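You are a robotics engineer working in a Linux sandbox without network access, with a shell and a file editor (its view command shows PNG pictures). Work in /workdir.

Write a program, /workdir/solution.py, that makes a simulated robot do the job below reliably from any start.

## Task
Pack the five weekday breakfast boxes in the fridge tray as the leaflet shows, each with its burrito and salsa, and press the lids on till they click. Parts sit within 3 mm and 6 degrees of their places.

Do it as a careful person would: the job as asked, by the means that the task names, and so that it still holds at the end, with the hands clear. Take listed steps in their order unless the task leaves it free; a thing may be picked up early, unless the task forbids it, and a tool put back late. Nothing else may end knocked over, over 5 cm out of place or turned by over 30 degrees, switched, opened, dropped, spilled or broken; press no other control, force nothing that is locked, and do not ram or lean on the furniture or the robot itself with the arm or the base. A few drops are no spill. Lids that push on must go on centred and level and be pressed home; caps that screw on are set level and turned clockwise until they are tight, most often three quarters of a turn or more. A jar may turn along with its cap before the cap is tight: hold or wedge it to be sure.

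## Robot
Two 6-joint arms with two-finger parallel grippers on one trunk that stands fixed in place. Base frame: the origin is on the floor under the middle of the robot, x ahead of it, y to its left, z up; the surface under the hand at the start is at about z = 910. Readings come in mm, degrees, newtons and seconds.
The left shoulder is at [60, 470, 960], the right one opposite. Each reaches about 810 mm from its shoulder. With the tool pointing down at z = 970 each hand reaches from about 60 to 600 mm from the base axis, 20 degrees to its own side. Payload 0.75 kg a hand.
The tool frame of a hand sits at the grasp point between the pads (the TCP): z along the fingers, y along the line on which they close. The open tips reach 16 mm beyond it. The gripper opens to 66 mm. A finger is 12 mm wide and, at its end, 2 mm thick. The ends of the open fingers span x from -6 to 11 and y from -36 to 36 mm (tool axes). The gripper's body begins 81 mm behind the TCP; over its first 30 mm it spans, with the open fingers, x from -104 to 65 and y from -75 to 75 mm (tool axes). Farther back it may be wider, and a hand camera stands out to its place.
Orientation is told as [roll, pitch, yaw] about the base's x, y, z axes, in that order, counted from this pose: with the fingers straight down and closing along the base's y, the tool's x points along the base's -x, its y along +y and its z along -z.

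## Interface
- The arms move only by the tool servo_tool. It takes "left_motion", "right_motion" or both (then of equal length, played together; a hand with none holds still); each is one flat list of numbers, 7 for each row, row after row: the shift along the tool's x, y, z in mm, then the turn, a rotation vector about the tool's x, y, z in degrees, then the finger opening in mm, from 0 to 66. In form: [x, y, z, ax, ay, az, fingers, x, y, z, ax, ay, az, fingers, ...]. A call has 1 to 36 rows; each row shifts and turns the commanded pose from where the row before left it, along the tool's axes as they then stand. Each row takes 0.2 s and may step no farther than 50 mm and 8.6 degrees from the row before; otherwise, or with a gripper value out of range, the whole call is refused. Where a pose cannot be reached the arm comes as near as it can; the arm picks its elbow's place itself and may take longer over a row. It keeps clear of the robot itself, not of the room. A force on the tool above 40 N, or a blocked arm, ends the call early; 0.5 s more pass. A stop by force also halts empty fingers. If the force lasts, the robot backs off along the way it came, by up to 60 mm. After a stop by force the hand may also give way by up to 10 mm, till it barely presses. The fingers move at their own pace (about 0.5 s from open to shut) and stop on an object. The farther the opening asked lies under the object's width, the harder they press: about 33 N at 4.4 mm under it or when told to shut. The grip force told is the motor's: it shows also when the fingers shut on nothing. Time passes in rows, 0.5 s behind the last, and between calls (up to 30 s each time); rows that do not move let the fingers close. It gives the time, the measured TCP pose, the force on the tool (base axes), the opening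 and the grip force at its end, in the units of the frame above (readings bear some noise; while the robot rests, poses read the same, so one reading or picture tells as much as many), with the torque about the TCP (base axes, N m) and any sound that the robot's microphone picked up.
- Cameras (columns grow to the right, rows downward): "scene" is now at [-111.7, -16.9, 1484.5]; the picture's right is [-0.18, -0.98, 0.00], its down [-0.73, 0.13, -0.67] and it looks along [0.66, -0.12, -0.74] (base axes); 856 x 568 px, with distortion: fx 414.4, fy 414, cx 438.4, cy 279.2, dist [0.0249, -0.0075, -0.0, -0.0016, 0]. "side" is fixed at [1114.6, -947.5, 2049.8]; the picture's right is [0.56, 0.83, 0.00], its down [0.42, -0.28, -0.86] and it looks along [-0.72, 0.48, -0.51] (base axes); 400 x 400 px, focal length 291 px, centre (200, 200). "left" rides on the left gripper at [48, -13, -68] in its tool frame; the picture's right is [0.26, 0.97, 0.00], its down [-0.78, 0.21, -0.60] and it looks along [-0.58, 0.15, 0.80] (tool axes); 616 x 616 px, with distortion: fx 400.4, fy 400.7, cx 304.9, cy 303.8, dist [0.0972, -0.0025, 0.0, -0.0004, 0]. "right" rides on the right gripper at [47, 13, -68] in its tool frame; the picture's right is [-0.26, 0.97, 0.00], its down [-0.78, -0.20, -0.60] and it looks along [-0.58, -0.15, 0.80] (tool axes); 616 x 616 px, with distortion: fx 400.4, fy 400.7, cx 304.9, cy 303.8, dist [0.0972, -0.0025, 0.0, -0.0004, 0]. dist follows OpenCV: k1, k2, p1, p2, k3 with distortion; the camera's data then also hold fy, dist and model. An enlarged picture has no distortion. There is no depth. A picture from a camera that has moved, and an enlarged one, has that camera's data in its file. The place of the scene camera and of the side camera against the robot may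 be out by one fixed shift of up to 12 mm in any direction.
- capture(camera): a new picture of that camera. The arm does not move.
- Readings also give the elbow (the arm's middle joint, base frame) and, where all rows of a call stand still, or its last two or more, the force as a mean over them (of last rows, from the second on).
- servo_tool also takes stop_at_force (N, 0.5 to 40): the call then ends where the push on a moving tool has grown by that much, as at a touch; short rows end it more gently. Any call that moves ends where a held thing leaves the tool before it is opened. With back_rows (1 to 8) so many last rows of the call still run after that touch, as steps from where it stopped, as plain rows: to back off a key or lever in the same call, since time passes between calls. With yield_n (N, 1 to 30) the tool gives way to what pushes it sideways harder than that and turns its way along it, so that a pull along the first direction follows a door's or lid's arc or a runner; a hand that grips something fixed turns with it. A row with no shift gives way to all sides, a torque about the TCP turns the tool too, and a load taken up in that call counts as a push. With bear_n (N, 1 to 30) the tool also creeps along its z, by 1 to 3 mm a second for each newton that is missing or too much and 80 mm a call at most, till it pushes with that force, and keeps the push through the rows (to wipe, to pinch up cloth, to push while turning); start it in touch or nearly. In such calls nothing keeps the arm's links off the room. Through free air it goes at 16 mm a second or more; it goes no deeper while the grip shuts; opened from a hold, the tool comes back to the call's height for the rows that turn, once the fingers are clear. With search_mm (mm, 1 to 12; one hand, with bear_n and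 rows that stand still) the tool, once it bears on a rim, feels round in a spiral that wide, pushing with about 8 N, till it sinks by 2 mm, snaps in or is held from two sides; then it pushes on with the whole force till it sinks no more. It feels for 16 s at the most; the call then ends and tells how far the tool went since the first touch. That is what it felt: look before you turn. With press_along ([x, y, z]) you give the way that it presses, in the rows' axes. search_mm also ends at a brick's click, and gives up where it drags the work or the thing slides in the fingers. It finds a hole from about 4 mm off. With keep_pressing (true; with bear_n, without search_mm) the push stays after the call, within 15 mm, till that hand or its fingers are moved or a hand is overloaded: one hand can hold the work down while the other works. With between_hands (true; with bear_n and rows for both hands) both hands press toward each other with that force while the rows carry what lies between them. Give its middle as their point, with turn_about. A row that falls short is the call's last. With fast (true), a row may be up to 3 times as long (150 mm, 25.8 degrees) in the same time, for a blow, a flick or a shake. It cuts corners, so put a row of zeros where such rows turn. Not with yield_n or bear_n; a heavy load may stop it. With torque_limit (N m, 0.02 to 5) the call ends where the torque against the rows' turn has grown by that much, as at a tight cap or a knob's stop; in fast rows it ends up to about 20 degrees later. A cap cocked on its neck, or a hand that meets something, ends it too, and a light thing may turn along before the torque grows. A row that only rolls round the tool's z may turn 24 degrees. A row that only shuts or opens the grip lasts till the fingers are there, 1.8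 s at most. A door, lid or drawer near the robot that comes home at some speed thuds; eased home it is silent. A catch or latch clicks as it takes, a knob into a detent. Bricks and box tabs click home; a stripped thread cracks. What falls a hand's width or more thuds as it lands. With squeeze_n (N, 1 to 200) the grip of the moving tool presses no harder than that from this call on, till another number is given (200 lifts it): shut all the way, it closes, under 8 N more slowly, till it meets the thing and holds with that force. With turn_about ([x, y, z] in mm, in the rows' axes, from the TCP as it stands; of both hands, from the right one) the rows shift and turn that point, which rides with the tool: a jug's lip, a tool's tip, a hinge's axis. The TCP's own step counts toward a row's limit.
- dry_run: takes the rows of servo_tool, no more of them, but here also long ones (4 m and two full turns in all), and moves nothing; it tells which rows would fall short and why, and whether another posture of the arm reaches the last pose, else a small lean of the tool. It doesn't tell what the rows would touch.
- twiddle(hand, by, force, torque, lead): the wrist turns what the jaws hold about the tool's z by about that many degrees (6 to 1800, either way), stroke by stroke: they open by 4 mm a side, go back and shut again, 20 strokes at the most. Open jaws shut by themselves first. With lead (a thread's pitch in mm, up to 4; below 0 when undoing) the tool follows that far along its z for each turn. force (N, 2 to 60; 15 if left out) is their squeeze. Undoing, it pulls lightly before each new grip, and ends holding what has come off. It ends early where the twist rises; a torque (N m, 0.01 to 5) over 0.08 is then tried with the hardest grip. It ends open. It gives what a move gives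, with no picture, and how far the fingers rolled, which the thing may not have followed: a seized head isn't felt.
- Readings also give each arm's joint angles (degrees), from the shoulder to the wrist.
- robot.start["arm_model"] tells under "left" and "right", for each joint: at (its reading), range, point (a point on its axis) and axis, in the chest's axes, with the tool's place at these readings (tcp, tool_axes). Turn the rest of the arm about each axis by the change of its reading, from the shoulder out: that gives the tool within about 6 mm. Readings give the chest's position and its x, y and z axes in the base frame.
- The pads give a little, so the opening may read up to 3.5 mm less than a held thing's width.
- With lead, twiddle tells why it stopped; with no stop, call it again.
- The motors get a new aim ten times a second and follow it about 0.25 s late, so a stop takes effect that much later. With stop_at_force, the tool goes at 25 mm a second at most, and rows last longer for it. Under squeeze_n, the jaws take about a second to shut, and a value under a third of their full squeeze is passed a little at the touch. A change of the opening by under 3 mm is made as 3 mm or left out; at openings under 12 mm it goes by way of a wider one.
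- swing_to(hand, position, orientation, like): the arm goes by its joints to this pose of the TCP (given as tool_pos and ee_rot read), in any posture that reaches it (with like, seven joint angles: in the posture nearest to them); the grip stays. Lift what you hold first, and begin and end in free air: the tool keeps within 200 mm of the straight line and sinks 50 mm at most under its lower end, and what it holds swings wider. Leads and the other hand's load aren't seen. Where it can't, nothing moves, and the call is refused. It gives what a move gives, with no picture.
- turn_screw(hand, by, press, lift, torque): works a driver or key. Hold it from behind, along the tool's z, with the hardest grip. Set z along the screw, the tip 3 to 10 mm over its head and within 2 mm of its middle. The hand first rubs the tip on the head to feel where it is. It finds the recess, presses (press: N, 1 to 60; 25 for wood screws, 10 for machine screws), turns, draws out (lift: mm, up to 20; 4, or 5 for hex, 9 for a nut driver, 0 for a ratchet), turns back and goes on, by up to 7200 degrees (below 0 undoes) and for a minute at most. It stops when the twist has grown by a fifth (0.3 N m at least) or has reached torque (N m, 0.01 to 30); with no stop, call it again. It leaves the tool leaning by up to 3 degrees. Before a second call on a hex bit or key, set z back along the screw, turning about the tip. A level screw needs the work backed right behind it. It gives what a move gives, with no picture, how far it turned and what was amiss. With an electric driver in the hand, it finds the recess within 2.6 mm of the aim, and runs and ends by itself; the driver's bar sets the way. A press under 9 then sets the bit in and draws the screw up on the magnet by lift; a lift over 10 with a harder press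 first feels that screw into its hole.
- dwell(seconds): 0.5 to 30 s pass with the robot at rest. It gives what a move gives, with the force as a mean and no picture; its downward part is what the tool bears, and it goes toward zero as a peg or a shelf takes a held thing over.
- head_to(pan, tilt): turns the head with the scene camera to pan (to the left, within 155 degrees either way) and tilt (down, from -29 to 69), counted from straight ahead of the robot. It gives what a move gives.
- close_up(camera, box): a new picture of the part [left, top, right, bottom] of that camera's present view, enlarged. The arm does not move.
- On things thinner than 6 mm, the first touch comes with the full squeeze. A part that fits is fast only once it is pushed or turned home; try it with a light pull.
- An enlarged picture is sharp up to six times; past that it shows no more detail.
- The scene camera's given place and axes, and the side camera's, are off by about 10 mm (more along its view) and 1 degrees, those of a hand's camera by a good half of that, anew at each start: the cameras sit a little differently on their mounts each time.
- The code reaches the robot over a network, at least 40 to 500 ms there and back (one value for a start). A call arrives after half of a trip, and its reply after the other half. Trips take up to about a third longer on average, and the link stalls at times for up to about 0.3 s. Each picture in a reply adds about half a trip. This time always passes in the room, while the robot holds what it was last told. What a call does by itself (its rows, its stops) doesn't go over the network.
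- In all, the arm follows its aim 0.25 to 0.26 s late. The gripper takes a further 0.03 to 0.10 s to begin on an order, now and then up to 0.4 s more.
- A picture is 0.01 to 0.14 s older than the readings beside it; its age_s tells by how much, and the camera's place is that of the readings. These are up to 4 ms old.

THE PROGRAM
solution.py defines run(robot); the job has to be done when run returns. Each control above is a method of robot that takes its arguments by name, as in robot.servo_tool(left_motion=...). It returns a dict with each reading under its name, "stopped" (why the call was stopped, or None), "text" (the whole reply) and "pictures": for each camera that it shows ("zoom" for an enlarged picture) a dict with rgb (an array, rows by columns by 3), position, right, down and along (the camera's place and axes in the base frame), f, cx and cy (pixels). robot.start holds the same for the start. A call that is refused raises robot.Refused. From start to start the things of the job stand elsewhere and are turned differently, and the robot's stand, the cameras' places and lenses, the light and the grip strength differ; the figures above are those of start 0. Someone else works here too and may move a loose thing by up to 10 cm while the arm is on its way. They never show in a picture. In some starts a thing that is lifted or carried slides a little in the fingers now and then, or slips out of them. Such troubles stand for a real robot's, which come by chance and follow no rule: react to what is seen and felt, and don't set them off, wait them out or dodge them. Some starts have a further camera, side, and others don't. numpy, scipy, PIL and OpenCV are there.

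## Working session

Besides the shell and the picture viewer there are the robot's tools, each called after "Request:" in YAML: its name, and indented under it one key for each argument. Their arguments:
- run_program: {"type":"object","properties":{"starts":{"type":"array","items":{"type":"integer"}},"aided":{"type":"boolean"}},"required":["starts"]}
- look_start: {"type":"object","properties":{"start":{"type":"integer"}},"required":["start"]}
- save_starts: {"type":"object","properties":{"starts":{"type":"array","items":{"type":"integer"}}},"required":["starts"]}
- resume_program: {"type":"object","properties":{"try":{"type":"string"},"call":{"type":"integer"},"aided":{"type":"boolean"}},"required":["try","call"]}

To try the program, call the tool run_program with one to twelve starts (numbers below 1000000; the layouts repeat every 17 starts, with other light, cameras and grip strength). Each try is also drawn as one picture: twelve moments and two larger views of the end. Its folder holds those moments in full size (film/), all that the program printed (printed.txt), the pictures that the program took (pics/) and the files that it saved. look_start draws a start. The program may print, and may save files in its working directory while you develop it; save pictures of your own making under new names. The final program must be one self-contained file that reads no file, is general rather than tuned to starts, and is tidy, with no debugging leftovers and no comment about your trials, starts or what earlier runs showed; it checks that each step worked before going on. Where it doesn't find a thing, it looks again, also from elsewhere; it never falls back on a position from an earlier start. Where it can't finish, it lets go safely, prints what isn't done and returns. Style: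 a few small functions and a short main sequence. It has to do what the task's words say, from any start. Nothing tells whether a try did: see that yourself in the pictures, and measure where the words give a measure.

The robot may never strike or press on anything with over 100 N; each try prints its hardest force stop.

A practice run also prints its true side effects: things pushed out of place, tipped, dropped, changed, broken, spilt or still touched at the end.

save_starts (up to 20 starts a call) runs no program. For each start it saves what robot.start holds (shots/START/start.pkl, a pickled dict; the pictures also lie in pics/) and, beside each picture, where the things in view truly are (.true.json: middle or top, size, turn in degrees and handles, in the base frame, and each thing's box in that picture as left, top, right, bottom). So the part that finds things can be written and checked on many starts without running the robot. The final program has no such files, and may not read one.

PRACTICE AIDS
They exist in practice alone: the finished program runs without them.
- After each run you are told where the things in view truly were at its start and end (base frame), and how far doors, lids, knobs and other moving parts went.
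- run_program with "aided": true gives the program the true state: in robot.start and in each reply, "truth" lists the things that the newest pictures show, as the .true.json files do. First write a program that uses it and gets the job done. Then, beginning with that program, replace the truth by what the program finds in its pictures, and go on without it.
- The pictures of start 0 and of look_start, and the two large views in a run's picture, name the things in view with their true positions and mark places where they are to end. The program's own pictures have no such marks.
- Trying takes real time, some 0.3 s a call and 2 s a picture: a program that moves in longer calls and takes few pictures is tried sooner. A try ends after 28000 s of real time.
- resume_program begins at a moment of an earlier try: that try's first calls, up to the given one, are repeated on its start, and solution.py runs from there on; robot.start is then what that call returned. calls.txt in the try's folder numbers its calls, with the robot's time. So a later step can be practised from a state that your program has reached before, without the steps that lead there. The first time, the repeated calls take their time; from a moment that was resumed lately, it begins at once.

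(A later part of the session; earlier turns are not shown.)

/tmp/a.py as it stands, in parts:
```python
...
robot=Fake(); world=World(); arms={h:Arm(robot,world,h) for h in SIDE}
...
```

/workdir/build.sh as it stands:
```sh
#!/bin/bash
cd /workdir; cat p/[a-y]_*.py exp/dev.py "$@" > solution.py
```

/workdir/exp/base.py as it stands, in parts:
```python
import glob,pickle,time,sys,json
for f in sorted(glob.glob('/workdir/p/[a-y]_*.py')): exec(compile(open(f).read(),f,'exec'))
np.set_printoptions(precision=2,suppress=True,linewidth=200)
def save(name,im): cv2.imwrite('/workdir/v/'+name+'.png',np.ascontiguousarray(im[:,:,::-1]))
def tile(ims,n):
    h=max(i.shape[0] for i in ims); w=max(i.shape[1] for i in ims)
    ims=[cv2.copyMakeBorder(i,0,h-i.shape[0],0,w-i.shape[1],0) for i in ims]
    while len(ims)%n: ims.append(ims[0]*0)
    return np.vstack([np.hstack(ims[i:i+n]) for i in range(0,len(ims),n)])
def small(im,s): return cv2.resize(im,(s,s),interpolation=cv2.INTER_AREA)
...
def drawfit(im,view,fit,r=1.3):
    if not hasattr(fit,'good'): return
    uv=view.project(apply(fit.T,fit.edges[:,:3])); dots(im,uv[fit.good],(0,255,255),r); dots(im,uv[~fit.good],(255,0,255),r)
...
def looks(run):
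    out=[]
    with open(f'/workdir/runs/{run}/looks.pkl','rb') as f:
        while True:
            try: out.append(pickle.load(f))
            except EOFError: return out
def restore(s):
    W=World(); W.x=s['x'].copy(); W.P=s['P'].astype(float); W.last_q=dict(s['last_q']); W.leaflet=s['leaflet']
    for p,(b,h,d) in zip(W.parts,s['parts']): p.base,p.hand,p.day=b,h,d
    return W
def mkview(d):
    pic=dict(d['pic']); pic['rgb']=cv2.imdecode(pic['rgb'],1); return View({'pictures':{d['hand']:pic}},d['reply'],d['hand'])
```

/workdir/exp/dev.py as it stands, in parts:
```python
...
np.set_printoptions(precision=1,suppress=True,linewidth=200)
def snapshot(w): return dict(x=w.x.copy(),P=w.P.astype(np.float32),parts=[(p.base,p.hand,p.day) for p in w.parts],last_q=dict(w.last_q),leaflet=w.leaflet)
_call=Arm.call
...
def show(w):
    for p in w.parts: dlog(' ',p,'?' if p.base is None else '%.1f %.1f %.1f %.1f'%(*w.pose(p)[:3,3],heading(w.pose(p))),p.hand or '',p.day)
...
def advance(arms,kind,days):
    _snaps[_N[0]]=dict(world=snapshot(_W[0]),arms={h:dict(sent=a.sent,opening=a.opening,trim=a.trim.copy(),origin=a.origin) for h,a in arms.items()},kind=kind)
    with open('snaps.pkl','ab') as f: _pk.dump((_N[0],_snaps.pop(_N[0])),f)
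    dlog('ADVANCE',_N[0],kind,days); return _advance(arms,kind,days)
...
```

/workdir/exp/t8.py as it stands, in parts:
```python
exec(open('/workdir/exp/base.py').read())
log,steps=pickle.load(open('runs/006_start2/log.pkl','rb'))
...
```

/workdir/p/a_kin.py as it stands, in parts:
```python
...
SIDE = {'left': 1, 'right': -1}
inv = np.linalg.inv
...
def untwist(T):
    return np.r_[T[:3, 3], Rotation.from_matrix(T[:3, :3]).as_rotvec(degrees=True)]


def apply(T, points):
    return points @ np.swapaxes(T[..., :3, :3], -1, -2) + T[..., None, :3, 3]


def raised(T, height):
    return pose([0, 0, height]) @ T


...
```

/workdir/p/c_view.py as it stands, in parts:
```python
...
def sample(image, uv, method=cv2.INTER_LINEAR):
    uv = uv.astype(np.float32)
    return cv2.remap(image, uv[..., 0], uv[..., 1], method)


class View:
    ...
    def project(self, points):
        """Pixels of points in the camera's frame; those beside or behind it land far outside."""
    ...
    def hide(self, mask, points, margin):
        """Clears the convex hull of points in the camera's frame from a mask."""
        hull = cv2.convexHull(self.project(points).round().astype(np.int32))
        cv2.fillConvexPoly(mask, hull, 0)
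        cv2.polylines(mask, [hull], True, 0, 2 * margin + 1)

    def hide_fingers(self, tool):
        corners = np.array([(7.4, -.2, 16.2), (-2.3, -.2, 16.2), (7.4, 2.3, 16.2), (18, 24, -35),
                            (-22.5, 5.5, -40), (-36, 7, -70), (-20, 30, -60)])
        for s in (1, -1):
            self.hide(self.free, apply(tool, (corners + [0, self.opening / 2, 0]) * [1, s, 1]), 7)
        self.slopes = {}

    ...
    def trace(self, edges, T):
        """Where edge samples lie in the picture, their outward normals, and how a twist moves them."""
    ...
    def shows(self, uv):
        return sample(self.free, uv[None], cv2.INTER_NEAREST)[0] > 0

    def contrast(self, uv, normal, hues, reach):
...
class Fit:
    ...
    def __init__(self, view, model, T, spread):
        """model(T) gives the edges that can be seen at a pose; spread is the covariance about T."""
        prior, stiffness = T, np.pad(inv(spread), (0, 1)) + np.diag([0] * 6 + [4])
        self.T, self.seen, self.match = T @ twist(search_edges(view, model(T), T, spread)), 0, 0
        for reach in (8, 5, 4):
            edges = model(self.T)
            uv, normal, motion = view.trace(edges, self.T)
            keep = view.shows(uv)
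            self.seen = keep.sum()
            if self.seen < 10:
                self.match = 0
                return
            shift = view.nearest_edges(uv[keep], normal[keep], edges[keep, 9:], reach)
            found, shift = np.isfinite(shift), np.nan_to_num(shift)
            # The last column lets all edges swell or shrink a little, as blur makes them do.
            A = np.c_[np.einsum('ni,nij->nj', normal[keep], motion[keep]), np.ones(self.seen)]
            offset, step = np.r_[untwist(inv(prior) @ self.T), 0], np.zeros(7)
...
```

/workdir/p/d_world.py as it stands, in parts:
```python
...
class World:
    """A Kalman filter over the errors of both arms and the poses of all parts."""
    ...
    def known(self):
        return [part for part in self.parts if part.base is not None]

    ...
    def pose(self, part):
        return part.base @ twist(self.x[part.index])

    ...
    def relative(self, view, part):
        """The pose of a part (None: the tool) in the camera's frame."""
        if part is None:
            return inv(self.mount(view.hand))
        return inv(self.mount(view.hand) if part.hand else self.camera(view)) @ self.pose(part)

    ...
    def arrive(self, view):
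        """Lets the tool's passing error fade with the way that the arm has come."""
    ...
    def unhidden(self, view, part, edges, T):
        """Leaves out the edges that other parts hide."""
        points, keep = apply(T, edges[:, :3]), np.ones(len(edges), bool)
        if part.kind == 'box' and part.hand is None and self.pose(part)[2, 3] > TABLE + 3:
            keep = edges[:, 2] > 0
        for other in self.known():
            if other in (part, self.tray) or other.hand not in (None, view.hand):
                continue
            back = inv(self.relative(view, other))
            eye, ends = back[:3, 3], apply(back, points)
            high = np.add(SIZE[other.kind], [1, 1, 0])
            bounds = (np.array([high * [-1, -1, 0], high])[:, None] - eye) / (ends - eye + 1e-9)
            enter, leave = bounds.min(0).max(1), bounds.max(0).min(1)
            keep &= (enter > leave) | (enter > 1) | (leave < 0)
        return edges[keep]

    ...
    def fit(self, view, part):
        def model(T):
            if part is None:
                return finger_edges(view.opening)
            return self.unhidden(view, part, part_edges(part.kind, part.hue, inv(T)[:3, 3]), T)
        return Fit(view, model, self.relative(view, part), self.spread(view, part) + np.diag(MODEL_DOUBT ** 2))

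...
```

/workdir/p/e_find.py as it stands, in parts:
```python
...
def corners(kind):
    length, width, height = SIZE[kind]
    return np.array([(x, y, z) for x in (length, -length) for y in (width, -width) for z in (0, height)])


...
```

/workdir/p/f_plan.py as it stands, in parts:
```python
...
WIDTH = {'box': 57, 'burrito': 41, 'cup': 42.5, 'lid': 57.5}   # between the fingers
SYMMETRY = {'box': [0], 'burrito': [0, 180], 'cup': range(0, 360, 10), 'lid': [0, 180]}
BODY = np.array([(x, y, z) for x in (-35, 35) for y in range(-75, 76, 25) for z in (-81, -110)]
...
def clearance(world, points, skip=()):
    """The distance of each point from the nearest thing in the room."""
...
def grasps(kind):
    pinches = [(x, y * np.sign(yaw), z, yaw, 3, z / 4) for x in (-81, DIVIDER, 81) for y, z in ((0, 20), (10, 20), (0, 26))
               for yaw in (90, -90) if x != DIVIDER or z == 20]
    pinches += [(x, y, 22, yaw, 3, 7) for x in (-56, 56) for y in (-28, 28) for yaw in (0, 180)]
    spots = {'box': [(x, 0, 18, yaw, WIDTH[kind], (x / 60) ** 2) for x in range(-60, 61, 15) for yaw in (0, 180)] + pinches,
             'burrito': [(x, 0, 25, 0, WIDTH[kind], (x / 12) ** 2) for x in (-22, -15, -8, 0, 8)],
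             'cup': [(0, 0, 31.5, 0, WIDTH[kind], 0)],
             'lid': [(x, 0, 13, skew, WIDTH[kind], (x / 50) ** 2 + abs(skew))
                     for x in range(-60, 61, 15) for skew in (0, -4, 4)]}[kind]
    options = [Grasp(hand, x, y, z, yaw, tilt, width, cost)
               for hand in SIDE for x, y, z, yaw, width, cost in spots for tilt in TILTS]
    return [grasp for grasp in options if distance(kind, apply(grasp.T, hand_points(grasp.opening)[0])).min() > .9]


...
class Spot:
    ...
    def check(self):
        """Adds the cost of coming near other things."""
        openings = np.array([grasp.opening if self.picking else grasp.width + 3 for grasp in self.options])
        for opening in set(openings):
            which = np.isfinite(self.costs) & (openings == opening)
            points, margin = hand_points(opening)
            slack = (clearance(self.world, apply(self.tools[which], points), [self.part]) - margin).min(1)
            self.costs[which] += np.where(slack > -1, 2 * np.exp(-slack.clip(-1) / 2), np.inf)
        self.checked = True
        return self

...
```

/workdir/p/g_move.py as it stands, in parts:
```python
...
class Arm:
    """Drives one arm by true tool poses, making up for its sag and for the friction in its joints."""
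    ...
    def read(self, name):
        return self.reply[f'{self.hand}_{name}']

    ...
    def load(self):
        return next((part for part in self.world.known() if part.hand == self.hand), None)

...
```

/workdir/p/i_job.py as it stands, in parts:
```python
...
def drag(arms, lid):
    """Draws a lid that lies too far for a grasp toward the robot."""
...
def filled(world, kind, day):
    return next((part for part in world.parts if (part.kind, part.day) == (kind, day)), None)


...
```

```bash
cd /workdir; grep -v "^  look\|settle\|fingers\|^  [a-z]* [a-z]* [0-9?]" runs/017_start0/log.txt | cut -c1-170 | grep -v "stroke.* 12 " | head -120
```

```text
SURVEY 4 21
ADVANCE 48 box [4, 3, 2, 1, 0]
PICK 48 blue box (522,288,910,-90) L-15/41
PLACE 56 blue box [509.6  15.1 924.9] 90
   result [-0.1 -0.3  0.1 -0.1  0.3  0.3]
ADVANCE 72 box [4, 3, 2, 1, 0]
PICK 73 blue box (510,15,925,91) R-45/35
PLACE 81 blue box [ 559.3 -242.6  916.1] 0
   result [-0.   1.1  0.2  0.4 -0.1  0.5]
ADVANCE 93 box [3, 2, 1, 0]
PICK 94 green box (338,305,910,-99) L30/35
PLACE 103 green box [509.6  15.  924.9] 90
   result [-0.6 -0.3 -0.2  0.   0.4  0.2]
ADVANCE 114 box [3, 2, 1, 0]
PICK 115 green box (510,14,925,90) R-45/35
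PLACE 125 green box [ 558.7 -156.7  915.9] 0
   result [-0.8  1.   0.3  0.7 -0.2  0.1]
ADVANCE 138 box [2, 1, 0]
PICK 139 yellow box (736,280,910,99) Lp81/41
PLACE 149 yellow box [509.7 -28.  924.9] 90
TROUBLE in place the yellow box has slipped
RECOVER 158 
INSPECT 165 [711.8 356.4]
ADVANCE 167 box [2, 1, 0]
PICK 167 yellow box (740,279,910,101) Lp81/35
PLACE 175 yellow box [509.7 -28.  924.9] 90
   result [-1.7 -1.2  0.5 -0.1  0.2  1.5]
ADVANCE 192 box [2, 1, 0]
PICK 193 yellow box (511,-30,925,92) R-30/35
PLACE 202 yellow box [558.  -70.6 915.8] 0
   result [-0.1  1.6 -0.3  0.1 -0.2  0. ]
ADVANCE 216 box [1, 0]
PICK 217 orange box (622,263,910,-93) L-60/35
PLACE 228 orange box [557.6  15.4 915.7] 0
   result [ 1.5 -1.   0.3 -0.4 -0.2  0.6]
ADVANCE 244 box [0]
PICK 244 red box (434,295,910,-87) L0/35
PLACE 252 red box [557.1 101.4 915.8] 0
   result [ 0.3 -0.7 -0.1  0.   0.1 -0.3]
ADVANCE 269 burrito [4, 3, 2, 1, 0]
PICK 270 red burrito (367,-70,910,1) R0/10
PLACE 280 red burrito [ 584.4 -241.2  918.7] 1
   result [-1.   0.7  0.   0.1  0.1 -0.3]
ADVANCE 291 burrito [3, 2, 1, 0]
PICK 291 green burrito (375,-129,910,-1) R0/28
PLACE 299 green burrito [ 583.  -155.8  919.1] 0
   result [-1.1 -0.  -0.1 -0.1 -0.2  1. ]
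ADVANCE 313 burrito [2, 1, 0]
PICK 313 red burrito (355,2,910,-2) R0/41
PLACE 322 red burrito [583.2 -69.  918.8] 0
   result [ 0.2  0.9 -0.2 -0.   0.2  0.9]
ADVANCE 335 burrito [1, 0]
PICK 336 green burrito (364,77,910,-5) L-15/46
PLACE 344 green burrito [584.6  15.  919. ] 1
TROUBLE in place the green burrito does not go down
RECOVER 356 
   ! 357 servo_tool stopped in row 6 (left hand): the held thing left the tool; the commanded pose is now the measured one ['stopped in row 6 (left hand): the held thing 
TROUBLE in recover stopped in row 6 (left hand): the held thing left the tool; the commanded pose is now the measured one
RECOVER 357 
INSPECT 364 [336.1  79.7]
ADVANCE 366 burrito [1, 0]
PICK 366 red burrito (361,159,910,-7) L0/35
PLACE 373 red burrito [583.  100.6 918. ] 0
   result [ 0.7 -0.3 -0.   0.1 -0.1 -0.5]
ADVANCE 386 burrito [1]
SURVEY 386 1
```

```bash
cd /workdir; awk '/^PICK 139/,/^ADVANCE 192/' runs/017_start0/log.txt | cut -c1-190; echo; awk '/^PICK 336/,/^RECOVER 356/' runs/017_start0/log.txt | cut -c1-190; echo; awk '/ADVANCE .* burrito \[1, 0\]/,/SURVEY/' runs/017_start2/log.txt | cut -c1-190 | head -70
```

```text
PICK 139 yellow box (736,280,910,99) Lp81/41
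  look 143 l t=422 obox:0.85/27 ybox:0.93/57
   settle 145 0.7 n 2 d=554
   stroke 146 0 0.3 n 1 [ 0.   0.2  0.  -0.   0.2  0.1] F [-1.2, -0.1, 0.9]
   fingers 147 0 -> 2.1 32.5 1.5s
  look 149 l t=433 ybox:0.76/25 held [ 2.5  0.3 -2.   0.3 -1.3 -0.1] op 1.8
PLACE 149 yellow box [509.7 -28.  924.9] 90
  look 152 l t=444 ybox:0.72/29 held [-0.  -0.1  0.2 -0.4  0.1  0. ] op 1.8
   settle 155 0.8 n 3 d=538
   stroke 156 12 -1.0 n 1 [-0.5 -0.5 -0.1 -0.4 -0.5  0.1] F [1.1, -1.4, 0.2]
  look 157 l t=454  held [ 0. -0.  0. -0.  0.  0.] op 1.8
  look 158 l t=454  held [ 0. -0.  0. -0.  0.  0.] op 1.8
TROUBLE in place the yellow box has slipped
RECOVER 158 
   settle 160 1.4 n 0 d=553
   stroke 162 1 1.5 n 2 [ 0.5 -1.1 -2.2  4.3 -0.5  2.2] F [0.3, -0.8, 0.0]
   fingers 163 6.8 -> 5.7 0.0 1.4s
INSPECT 165 [711.8 356.4]
  look 167 l t=481 obox:1.00/64 +yellow box
ADVANCE 167 box [2, 1, 0]
PICK 167 yellow box (740,279,910,101) Lp81/35
  look 169 l t=486 obox:1.00/27 ybox:0.93/60
   settle 169 0.4 n 0 d=576
   stroke 172 0 -1.5 n 3 [ 0.5  0.  -0.   0.9  0.1  0.2] F [-5.8, 1.5, -2.2]
   fingers 173 0 -> 2.1 33.2 1.5s
  look 175 l t=498 ybox:0.76/25 held [ 2.3  0.2 -1.7  0.3 -1.   0.2] op 1.8
PLACE 175 yellow box [509.7 -28.  924.9] 90
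  look 178 l t=508 ybox:0.75/28 held [-0.   0.1 -0.5  0.6 -0.3  0.1] op 1.8
   settle 182 0.7 n 4 d=550
   stroke 183 12 -3.7 n 1 [-1.2 -0.3 -0.  -2.1 -0.3  0. ] F [-3.1, 4.1, -3.0]
  look 184 l t=519 ybox:0.74/27 held [ 0.  -0.2 -0.1  0.1 -0.1  0.1] op 1.8
   settle 185 0.6 n 1 d=549
   stroke 188 -0.5 2.8 n 3 [-1.1 -1.2 -1.1  1.5 -1.2  1.1] F [-2.0, 2.8, 0.0]
   fingers 189 15.8 -> 15.9 0.1 1.6s
  look 192 l t=535 gtra:0.86/174 ybox:1.00/47 rbur:0.92/36 gbur:0.88/40 rbur:0.98/43
   result [-1.7 -1.2  0.5 -0.1  0.2  1.5]
ADVANCE 192 box [2, 1, 0]

PICK 336 green burrito (364,77,910,-5) L-15/46
  look 338 l t=905 gtra:1.00/86 gbur:0.91/58
   settle 340 0.5 n 2 d=424
   stroke 341 0 -0.7 n 1 [-0.3  0.1 -0.  -0.1  0.1  0. ] F [-1.4, 1.9, -0.8]
   fingers 342 0 -> 40.5 5.8 2.3s
  look 344 l t=918 gtra:1.00/51 gbur:0.88/50 held [-0.5 -0.5 -3.3 -0.7  2.6  0.5] op 40.5
PLACE 344 green burrito [584.6  15.  919. ] 1
  look 346 l t=924 gtra:0.95/22 obox:0.86/64 gbur:0.92/48 held [-9.4  0.  -6.4 -0.3 16.5  0. ] op 40.5
   settle 349 0.8 n 3 d=563
   stroke 350 12 -1.1 n 1 [-1.8 -1.4 -0.1 -1.8 -1.8  0.1] F [-1.6, 3.5, -2.6]
  look 351 l t=932 obox:0.96/27 gbur:0.85/46 held [-3.9  1.2 -4.7  1.1  9.3  1. ] op 40.5
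   settle 356 1.3 n 5 d=547
TROUBLE in place the green burrito does not go down
RECOVER 356 

ADVANCE 284 burrito [1, 0]
PICK 285 green burrito (353,73,910,-7) L-22/46
  look 287 l t=668 gtra:1.00/38 gbur:0.83/58
   settle 289 0.8 n 2 d=413
   stroke 290 0 -0.8 n 1 [ 0.2 -1.  -0.   0.2 -1.   0.4] F [0.6, -2.5, -0.8]
   fingers 291 0 -> 40.5 5.4 2.0s
  look 293 l t=680 gtra:1.00/32 rbur:0.92/24 held [ 0.  0.  0.  0. -0.  0.] op 40.5
  look 294 l t=680 gtra:1.00/33 rbur:0.92/24 held [ 0.  0.  0.  0. -0.  0.] op 40.5
TROUBLE in pick the green burrito has slipped
RECOVER 294 
   settle 295 1.8 n 0 d=413
   stroke 296 1 1.7 n 1 [-0.6 -2.3  0.1 -0.6 -1.9 -0.1] F [0.2, 0.3, -0.3]
   fingers 297 45.5 -> 45.4 0.1 1.0s
INSPECT 299 [317.7  73.9]
  look 301 l t=697 gtra:0.99/191 rbox:1.00/52 obox:1.00/39 ybox:1.00/22 rbur:0.95/39 +green burrito
ADVANCE 301 burrito [1, 0]
PICK 302 green burrito (353,70,910,-6) R-15/46
  look 304 r t=708 gtra:0.91/43 gbur:0.87/60
   settle 306 0.5 n 2 d=583
   stroke 308 0 1.0 n 2 [ 0.5  2.9  0.   0.5  3.  -0.2] F [-1.0, -7.5, -2.3]
   fingers 309 0 -> 40.6 5.0 2.0s
  look 311 r t=721 rbur:0.97/30 held [ 0.  0.  0. -0. -0.  0.] op 40.6
  look 312 r t=721 gbur:0.89/44 rbur:0.97/30 held [-24.3   3.3  -8.4  -0.3  40.6   0.5] op 40.6
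PLACE 312 green burrito [584.9  -1.3 918.9] 0
  look 314 r t=728  held [ 0.  0.  0.  0. -0. -0.] op 40.6
  look 315 r t=728  held [ 0.  0.  0.  0. -0. -0.] op 40.6
TROUBLE in place the green burrito has slipped
RECOVER 315 
   settle 317 1.0 n 1 d=586
   stroke 318 1 2.9 n 1 [ 2.9  1.4  0.2  2.6  1.4 -0.2] F [2.1, 8.7, 3.0]
   fingers 319 45.6 -> 45.6 0.1 1.2s
INSPECT 321 [327.5  76.4]
  look 323 r t=748 gtra:0.98/93 rbox:1.00/71 obox:1.00/66 rbur:1.00/64
ADVANCE 323 burrito [1, 0]
PICK 324 red burrito (358,159,910,-5) L0/41
  look 326 l t=758 gtra:1.00/49 rbur:0.92/60
   settle 326 0.5 n 0 d=361
   stroke 328 0 0.9 n 2 [0.  0.3 0.  0.3 0.3 0. ] F [0.7, -1.9, 0.4]
   fingers 329 0 -> 40.3 6.4 2.0s
  look 331 l t=768 gtra:1.00/33 rbur:0.81/37 held [ 0.2 -1.5 -0.7 -0.6 -0.5  1.1] op 40.3
PLACE 331 red burrito [584.5  83.8 918.2] 0
  look 333 l t=773 rbox:1.00/22 obox:1.00/27 rbur:0.81/36 held [-0.3  0.2 -0.   0.4  0.5 -0.2] op 40.3
   settle 334 0.7 n 1 d=558
   stroke 335 12 1.7 n 1 [-1.  -0.8 -0.5 -1.  -1.   0.5] F [-4.1, 5.3, -3.4]
  look 336 l t=778 rbur:0.78/36 held [-0.8 -0.1 -0.1 -0.4  1.6 -0.3] op 40.3
   settle 338 0.6 n 2 d=555
   stroke 339 3.5 -1.5 n 1 [-0.3  0.3  0.  -0.3 -0.2 -0. ] F [2.3, -2.1, -1.5]
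   fingers 340 45.3 -> 45.4 0.1 1.0s
  look 343 l t=789 gtra:0.93/83 rbox:1.00/91 obox:1.00/51 rbur:1.00/44
   result [-0.2 -0.3 -0.1  0.2 -0.1 -0.3]
ADVANCE 343 burrito [1]
SURVEY 343 1
```

```bash
cd /workdir; cat >> exp/base.py <<'E'
def replay(run,ns,parts=None,n=3,name='a',size=616):
    L=[d for d in looks(run) if d['n'] in ns]; ims=[]
    for d in L:
        W=restore(d['world']); v=mkview(d); im=cv2.imdecode(d['pic']['rgb'],1); W.arrive(v); v.hide_fingers(W.relative(v,None))
        for p in W.known():
            if p.hand not in (None,v.hand) or (parts and p.kind not in parts): continue
            uv=v.project(apply(W.relative(v,p),corners(p.kind)))
            if (uv.max(0)<0).any() or (uv.min(0)>616).any(): continue
            try: f=W.fit(v,p)
            except Exception as e: print(d['n'],p,'ERR'); continue
            drawfit(im,v,f,2)
            if f.seen>=10: print(d['n'],p,p.hand,'%.2f/%d'%(f.match,f.seen),untwist(inv(W.relative(v,p))@f.T))
        cv2.putText(im,str(d['n']),(5,25),0,.8,(255,255,0),2); ims.append(small(im,size))
    save(name,tile(ims,n))
E
cat > exp/t9.py <<'E'
exec(open('/workdir/exp/base.py').read())
replay('017_start0',(149,157,184),['box'])
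E
python3 exp/t9.py; awk '/ADVANCE .* lid/,0' runs/017_start4/log.txt | cut -c1-200 | head -40; grep "result" runs/017_start4/log.txt | tr '\n' ' '
```

```text
149 orange box None 0.30/10 [ 0.02 -0.11  0.08 -0.    0.03  0.03]
149 yellow box left 0.76/25 [ 2.5   0.28 -2.1   0.28 -1.31 -0.04]
157 yellow box left 0.45/29 [-0.3  -0.21 -0.62  0.04  0.03  0.04]
184 yellow box left 0.74/27 [ 0.04 -0.19 -0.22  0.15 -0.11  0.14]
ADVANCE 527 lid [4, 3, 2, 1, 0]
PICK 527 clear lid (545,-407,910,89) R0/28
  look 531 r t=1228 clid:0.93/75
   settle 531 0.3 n 0 d=509
   stroke 533 0 -0.3 n 2 [-1.1  1.1 -0.  -1.1  1.8 -0.2] F [-2.0, 0.4, -1.1]
   fingers 534 0 -> 54.6 14.3 1.5s
  look 536 r t=1237 clid:0.97/38 held [ 0.2  1.4 -3.   1.4 -0.6  0. ] op 54.6
PLACE 536 clear lid [ 552.2 -251.5  940.5] 0
  grey tray 545.5 -79.7 909.9 -0.5  None
  red box 557.0 92.7 916.5 -0.7  0
  orange box 556.6 4.5 916.4 -0.5  1
  yellow box 553.1 -81.7 916.4 -0.5  2
  green box 553.0 -166.1 916.0 -0.7  3
  blue box 552.2 -251.4 916.5 -0.5  4
  red burrito 577.2 -82.9 918.8 1.3  2
  green burrito 583.1 2.9 919.1 -179.5  1
  red burrito 577.3 -251.7 918.8 0.5  4
  green burrito 578.1 -166.0 918.7 179.7  3
  red burrito 583.2 92.5 918.5 -0.7  0
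  red cup 499.6 92.2 919.3 77.8  0
  red cup 500.1 3.9 919.1 69.5  1
  green cup 497.6 -81.7 919.0 89.9  2
  green cup 497.5 -167.8 918.9 8.7  3
  red cup 495.5 -250.2 919.6 -131.2  4
  clear lid 435.7 -526.8 910.3 86.9  None
  clear lid 325.6 -505.8 910.2 95.6  None
  clear lid -7.1 -0.5 31.9 1.3 right None
  clear lid 649.2 -435.6 910.0 100.6  None
  clear lid 784.0 -407.5 910.1 119.2  None
   result [0.5 0.3 0.2 0.  0.4 0. ]    result [0.2 0.6 0.2 0.4 0.1 0. ]    result [-1.2 -1.9 -0.   0.1  0.3  0.4]    result [ 1.2 -0.3  0.1  0.3 -0.1 -0.1]    result [ 2.8 -0.1  0.5 -0.2  0.4  0.1]    result [-0.7 -1.7 -0.1  0.4 -0.1  0. ]    result [ 1.9 -1.2  0.2  0.1 -0.1  0.1]    result [ 2.   0.1 -0.2 -0.3  0.  -0.3]    result [-0.2 -0.1  0.  -0.1  0.1  1. ]    result [-0.8  0.6 -0.   0.1  0.2  0.4]    result [-1.5 -1.  -0.  -0.2  0.   1.8]    result [ 1.1 -1.4  0.2 -0.1 -0.2  1. ]    result [ 0.6  0.3 -0.   0.3  0.   0. ]    result [-0.2  0.8  0.6 -0.1  0.1  0.3]    result [ 1.1 -2.4  0.6 -0.1  0.2  0.5]    result [ 1.1 -0.6  0.1 -0.1  0.2  0.5]    result [ 0.1 -1.1  0.2  0.2  0.  -0. ]    result [-0.9 -1.2  0.5  0.2  0.3  0.4] 
```

View /workdir/v/a.png

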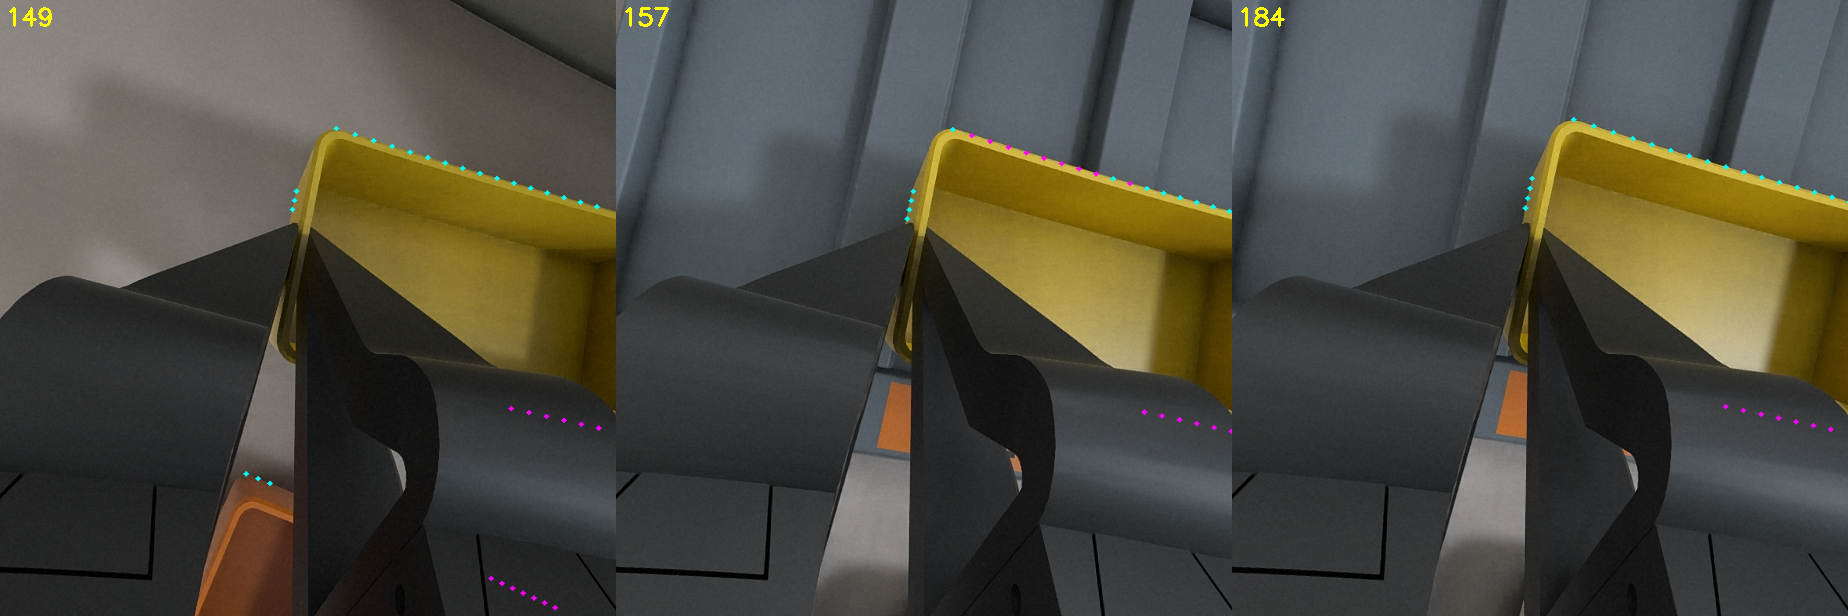

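```bash
cd /workdir; cat > exp/t9.py <<'E'
exec(open('/workdir/exp/base.py').read())
L=[d for d in looks('017_start0') if d['n'] in (149,143,344)]+[d for d in looks('017_start4') if d['n'] in (536,)]
ims=[]
for d in L:
    W=restore(d['world']); v=mkview(d); im=cv2.imdecode(d['pic']['rgb'],1); im=(255*(im/255.)**.6).astype(np.uint8)
    T=W.relative(v,None); v.hide_fingers(T)
    base=np.array([(x,y,z) for x,z in ((12,-16),(21,-30),(21,-60),(-20,-60),(-12,-22)) for y in (5,42)]+[(x,52,z) for x,z in ((14,-28),(18,-60),(-15,-60))])
    m=v.free.copy()
    for s in (1,-1): v.hide(m,apply(T,(base+[0,v.opening/2,0])*[1,s,1]),0)
    for mm,c in ((v.free,(0,255,0)),(m,(255,0,0))): cv2.drawContours(im,cv2.findContours(mm,cv2.RETR_LIST,cv2.CHAIN_APPROX_SIMPLE)[0],-1,c,1)
    print(v.opening); ims.append(im)
save('a',tile(ims,2))
E
python3 exp/t9.py
```

```text
21.3
1.8
40.5
54.6
```

View /workdir/v/a.png

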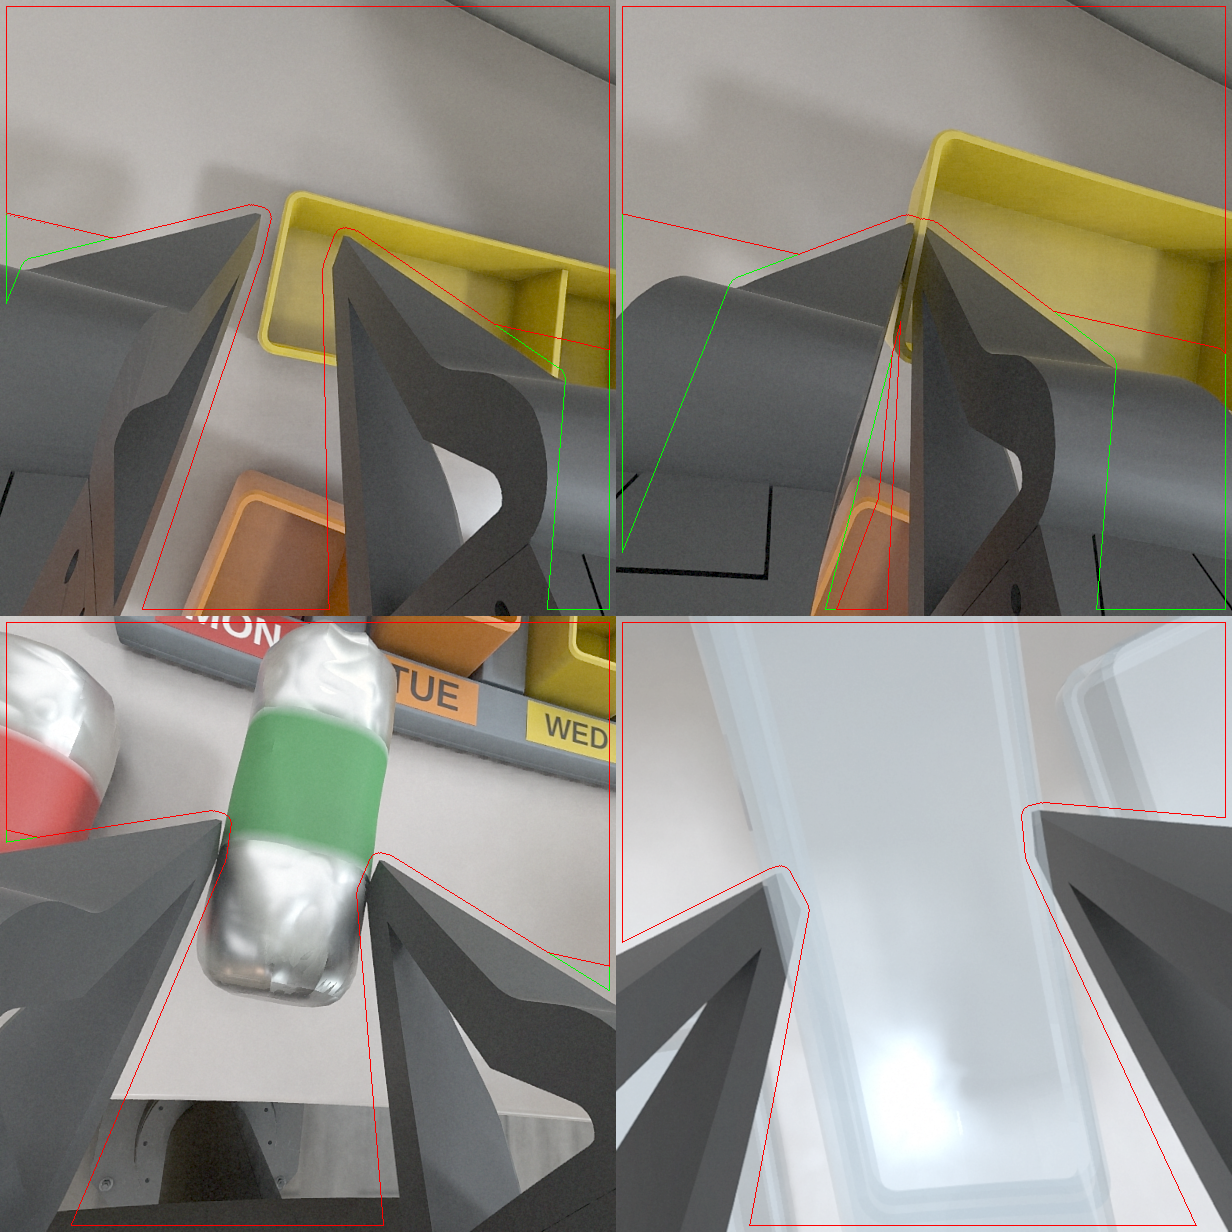

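```bash
cd /workdir; python3 - <<'E'
def sub(f,a,b):
    s=open(f).read(); assert s.count(a)>=1,(f,a); open(f,'w').write(s.replace(a,b,1))
sub('p/c_view.py',"""        corners = np.array([(7.4, -.2, 16.2), (-2.3, -.2, 16.2), (7.4, 2.3, 16.2), (18, 24, -35),
                            (-22.5, 5.5, -40), (-36, 7, -70), (-20, 30, -60)])
        for s in (1, -1):
            self.hide(self.free, apply(tool, (corners + [0, self.opening / 2, 0]) * [1, s, 1]), 7)
""","""        blade = [(7.4, -.2, 16.2), (-2.3, -.2, 16.2), (7.4, 2.3, 16.2), (18, 24, -35), (-22.5, 5.5, -40),
                 (-36, 7, -70), (-20, 30, -60)]
        root = [(x, y, z) for x, z in ((15, -27), (18, -60), (-20, -60)) for y in (8, 50)]
        for corners, s in product((blade, root), (1, -1)):
            self.hide(self.free, apply(tool, np.add(corners, [0, self.opening / 2, 0]) * [1, s, 1]), 7)
""")
sub('p/c_view.py',"""            edges = model(self.T)
            uv, normal, motion = view.trace(edges, self.T)
            keep = view.shows(uv)
""","""            edges = model(self.T)
            uv, normal, motion = view.trace(edges, self.T)
            keep = view.shows(uv)
""")
sub('p/c_view.py',"""        return sample(self.free, uv[None], cv2.INTER_NEAREST)[0] > 0
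""","""        column, row = uv.round().clip(0, len(self.free) - 1).astype(int).T
        return self.free[row, column] > 0
""")
E
cat > exp/t9.py <<'E'
exec(open('/workdir/exp/base.py').read())
L=[d for d in looks('017_start4') if d['n']>=531]
print([d['n'] for d in L]); ims=[]
for d in L:
    im=cv2.imdecode(d['pic']['rgb'],1); ims.append(im)
    print([t for t in d['truth'] if 'lid' in t['name']])
W=restore(L[1]['world']); v=mkview(L[1]); v.hide_fingers(W.relative(v,None)); p=[p for p in W.parts if p.hand][0]; f=W.fit(v,p)
im=((ims[1].astype(float)-110)*2.3).clip(0,255).astype(np.uint8); drawfit(im,v,f,1.2); ims.append(im)
save('a',cv2.resize(tile(ims,2),None,fx=1.25,fy=1.25,interpolation=cv2.INTER_CUBIC))
E
python3 exp/t9.py
```

```text
[531, 536, 539]
[]
[]
[]
```

View /workdir/v/a.png

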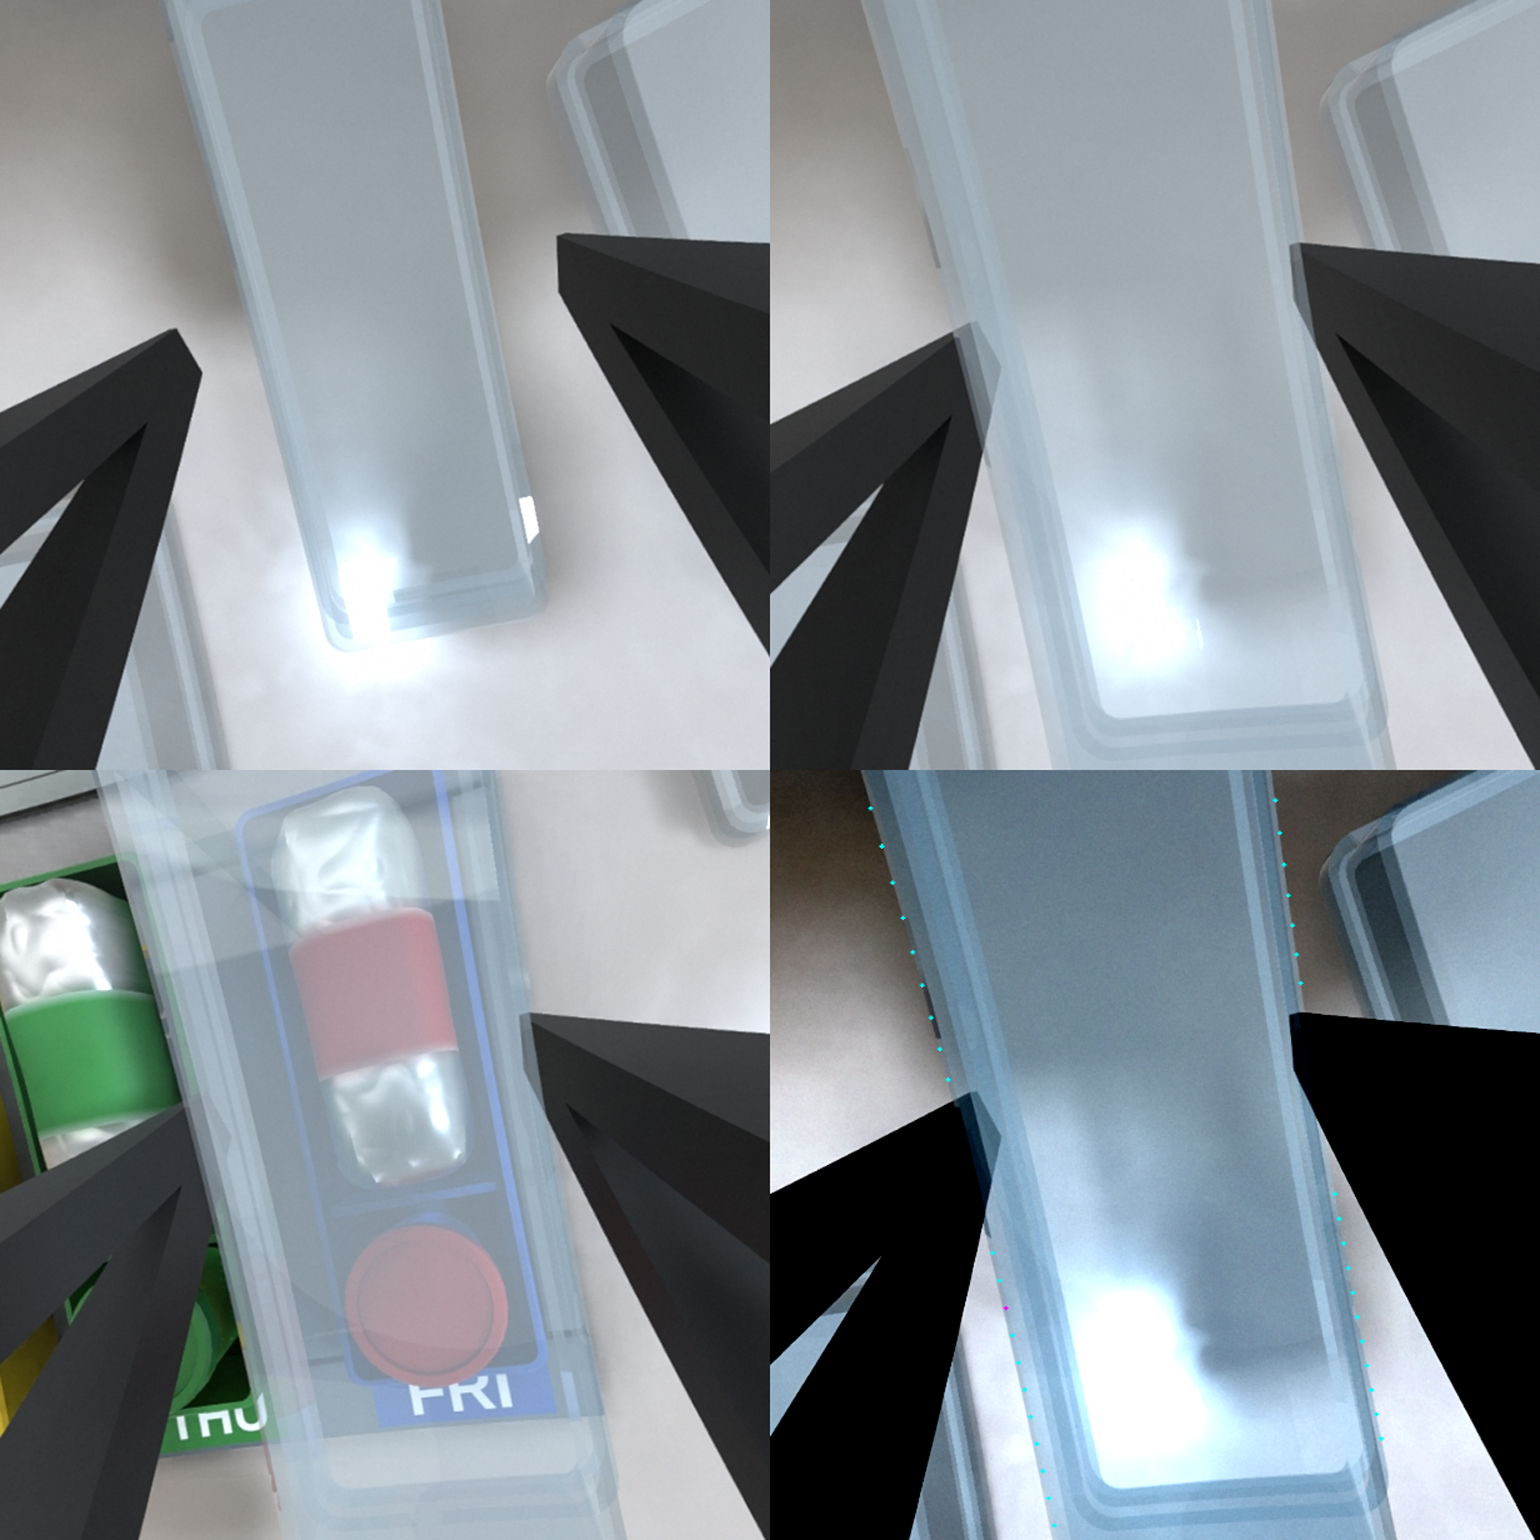

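```bash
cd /workdir; cat >> exp/base.py <<'E'
E
cat > exp/sub.py <<'E'
def sub(f,a,b):
    f='/workdir/p/'+f; s=open(f).read(); assert s.count(a)==1,(f,s.count(a),a); open(f,'w').write(s.replace(a,b))
E
python3 - <<'E'
exec(open('exp/sub.py').read())
sub('d_world.py',"""            if other in (part, self.tray) or other.hand not in (None, view.hand):
                continue
""","""            clear = other.kind == 'lid' and part.kind == 'box'
            if clear or other in (part, self.tray) or other.hand not in (None, view.hand):
                continue
""")
sub('f_plan.py',"""[(x, 0, 25, 0, WIDTH[kind], (x / 12) ** 2) for x in (-22, -15, -8, 0, 8)],""","""[(3, 0, 25, 0, WIDTH[kind], 0)],""")
sub('f_plan.py',"""            slack = (clearance(self.world, apply(self.tools[which], points), [self.part]) - margin).min(1)
""","""            points = apply(raised(self.tools[which], 0 if self.picking else DROP.get(self.part.kind, 0)), points)
            slack = (clearance(self.world, points, [self.part]) - margin).min(1)
""")
sub('f_plan.py',"""SYMMETRY = {""","""DROP = {'burrito': 4.5}                   # let go this high: the fingers don't fit between it and its box
SYMMETRY = {""")
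E
cat > exp/mkresume.py <<'E'
import sys,pickle,base64,zlib,subprocess
run,n,main=sys.argv[1],int(sys.argv[2]),sys.argv[3]
S={}
with open(f'/workdir/runs/{run}/snaps.pkl','rb') as f:
    while True:
        try: k,s=pickle.load(f); S[k]=s
        except EOFError: break
b=base64.b64encode(zlib.compress(pickle.dumps(S[n]))).decode()
open('/workdir/exp/_r.py','w').write(f'''
def resumed(robot):
    import base64,zlib
    s=_pk.loads(zlib.decompress(base64.b64decode("{b}"))); w=s['world']; W=World(); _N[0]={n}+1
    W.x=w['x'].copy(); W.P=w['P'].astype(float); W.P=(W.P+W.P.T)/2+1e-6*np.eye(len(W.x)); W.last_q=dict(w['last_q']); W.leaflet=w['leaflet']
    for p,(b,h,d,*r) in zip(W.parts,w['parts']):
        p.base,p.hand,p.day=b,h,d
        if r: p.shut=r[0]
    robot.start=robot.dwell(seconds=.5); arms={{h:Arm(robot,W,h) for h in SIDE}}
    for h,a in arms.items(): a.__dict__.update(s['arms'][h])
    return W,arms
''')
subprocess.run(['/workdir/build.sh','exp/_r.py',main])
E
sed -i 's/parts=\[(p.base,p.hand,p.day) for p in w.parts\]/parts=[(p.base,p.hand,p.day,p.shut) for p in w.parts]/' exp/dev.py
sed -i 's/for p,(b,h,d) in zip(W.parts,s\[.parts.\])/for p,(b,h,d,*_) in zip(W.parts,s["parts"])/' exp/base.py
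cat > exp/t9.py <<'E'
exec(open('/workdir/exp/base.py').read())
replay('017_start4',(536,539),['box','lid'],2)
E
python3 exp/t9.py; sed -n 524,530p runs/017_start4/calls.txt | cut -c1-120; python3 exp/plan_sim.py 2 15 9 1 | grep -v "^[0-9]"
```

```text
536 clear lid right 0.97/38 [ 0.18  1.46 -3.56  1.43 -0.64  0.  ]
539 blue box None 0.78/74 [ 0.01 -0.2  -0.14  0.01  0.08 -0.01]
539 clear lid right 0.87/38 [-0.02  0.05 -0.8   0.1   0.1  -0.  ]
524 1205.1 s servo_tool
525 1207.4 s servo_tool
526 1209.6 s servo_tool
527 1209.8 s capture
528 1216.5 s servo_tool
529 1222.0 s servo_tool
530 1227.5 s servo_tool
    FR[11] R3/28 TH[11] R3/28 WE[13] R3/35 TU[16] L3/55 MO[11] L3/41 
    FR[10] R0/28 TH[10] R0/28 WE[10] R0/35 TU[11] R0/35 MO[11] R0/46 
    8
    FR[11] R3/28 TH[11] R3/28 WE[12] R3/41 TU[27] L3/28>(440,440,60) L3/55 MO[11] L3/41 
    FR[10] R0/28 TH[10] R0/28 WE[10] R0/35 TU[11] R0/35 MO[12] R0/51 
    14
    FR[12] R3/20 TH[11] R3/28 WE[12] R3/41 TU[28] L3/28>(440,440,60) L3/55 MO[12] L3/41 
    FR[10] R0/28 TH[10] R0/28 WE[10] R0/35 TU[11] R0/35 MO[12] R0/51 
    11
    FR[11] R3/28 TH[14] R3/41 WE[14] L3/55 TU[12] L3/35 MO[11] L3/28 
    FR[10] R0/28 TH[10] R0/35 WE[11] R0/41 TU[11] L0/35 MO[20] R0/28>(310,0,0) L0/28 
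    5
```

View /workdir/v/a.png

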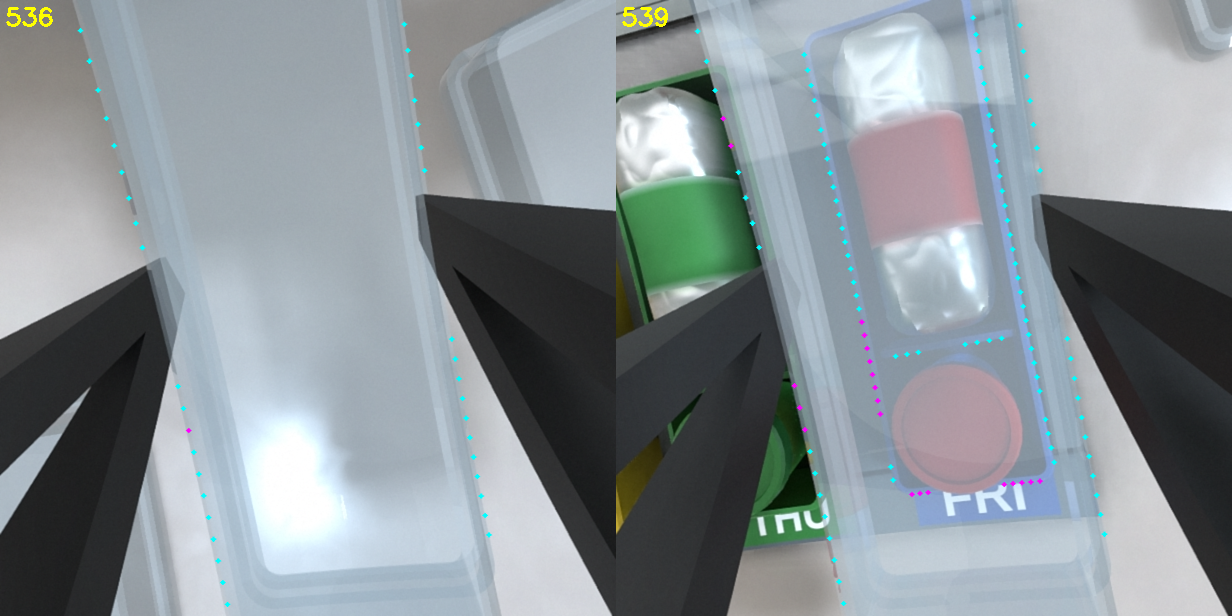

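```bash
cd /workdir; cat > exp/r1.py <<'E'
def run(robot):
    world,arms=resumed(robot)
    try:
        for i in range(3): advance(arms,'lid',[d for d in (4,3,2,1,0) if not filled(world,'lid',d)])
        lid=max([p for p in world.parts if p.kind=='lid' and p.base is not None],key=lambda p:world.pose(p)[0,3])
        drag(arms,lid)
    except Trouble as e: print('stop',e)
    finally:
        show(world); print(round(_tm.time()-_T0))
E
python3 exp/mkresume.py 017_start4 527 exp/r1.py
```

```text
(no output)
```

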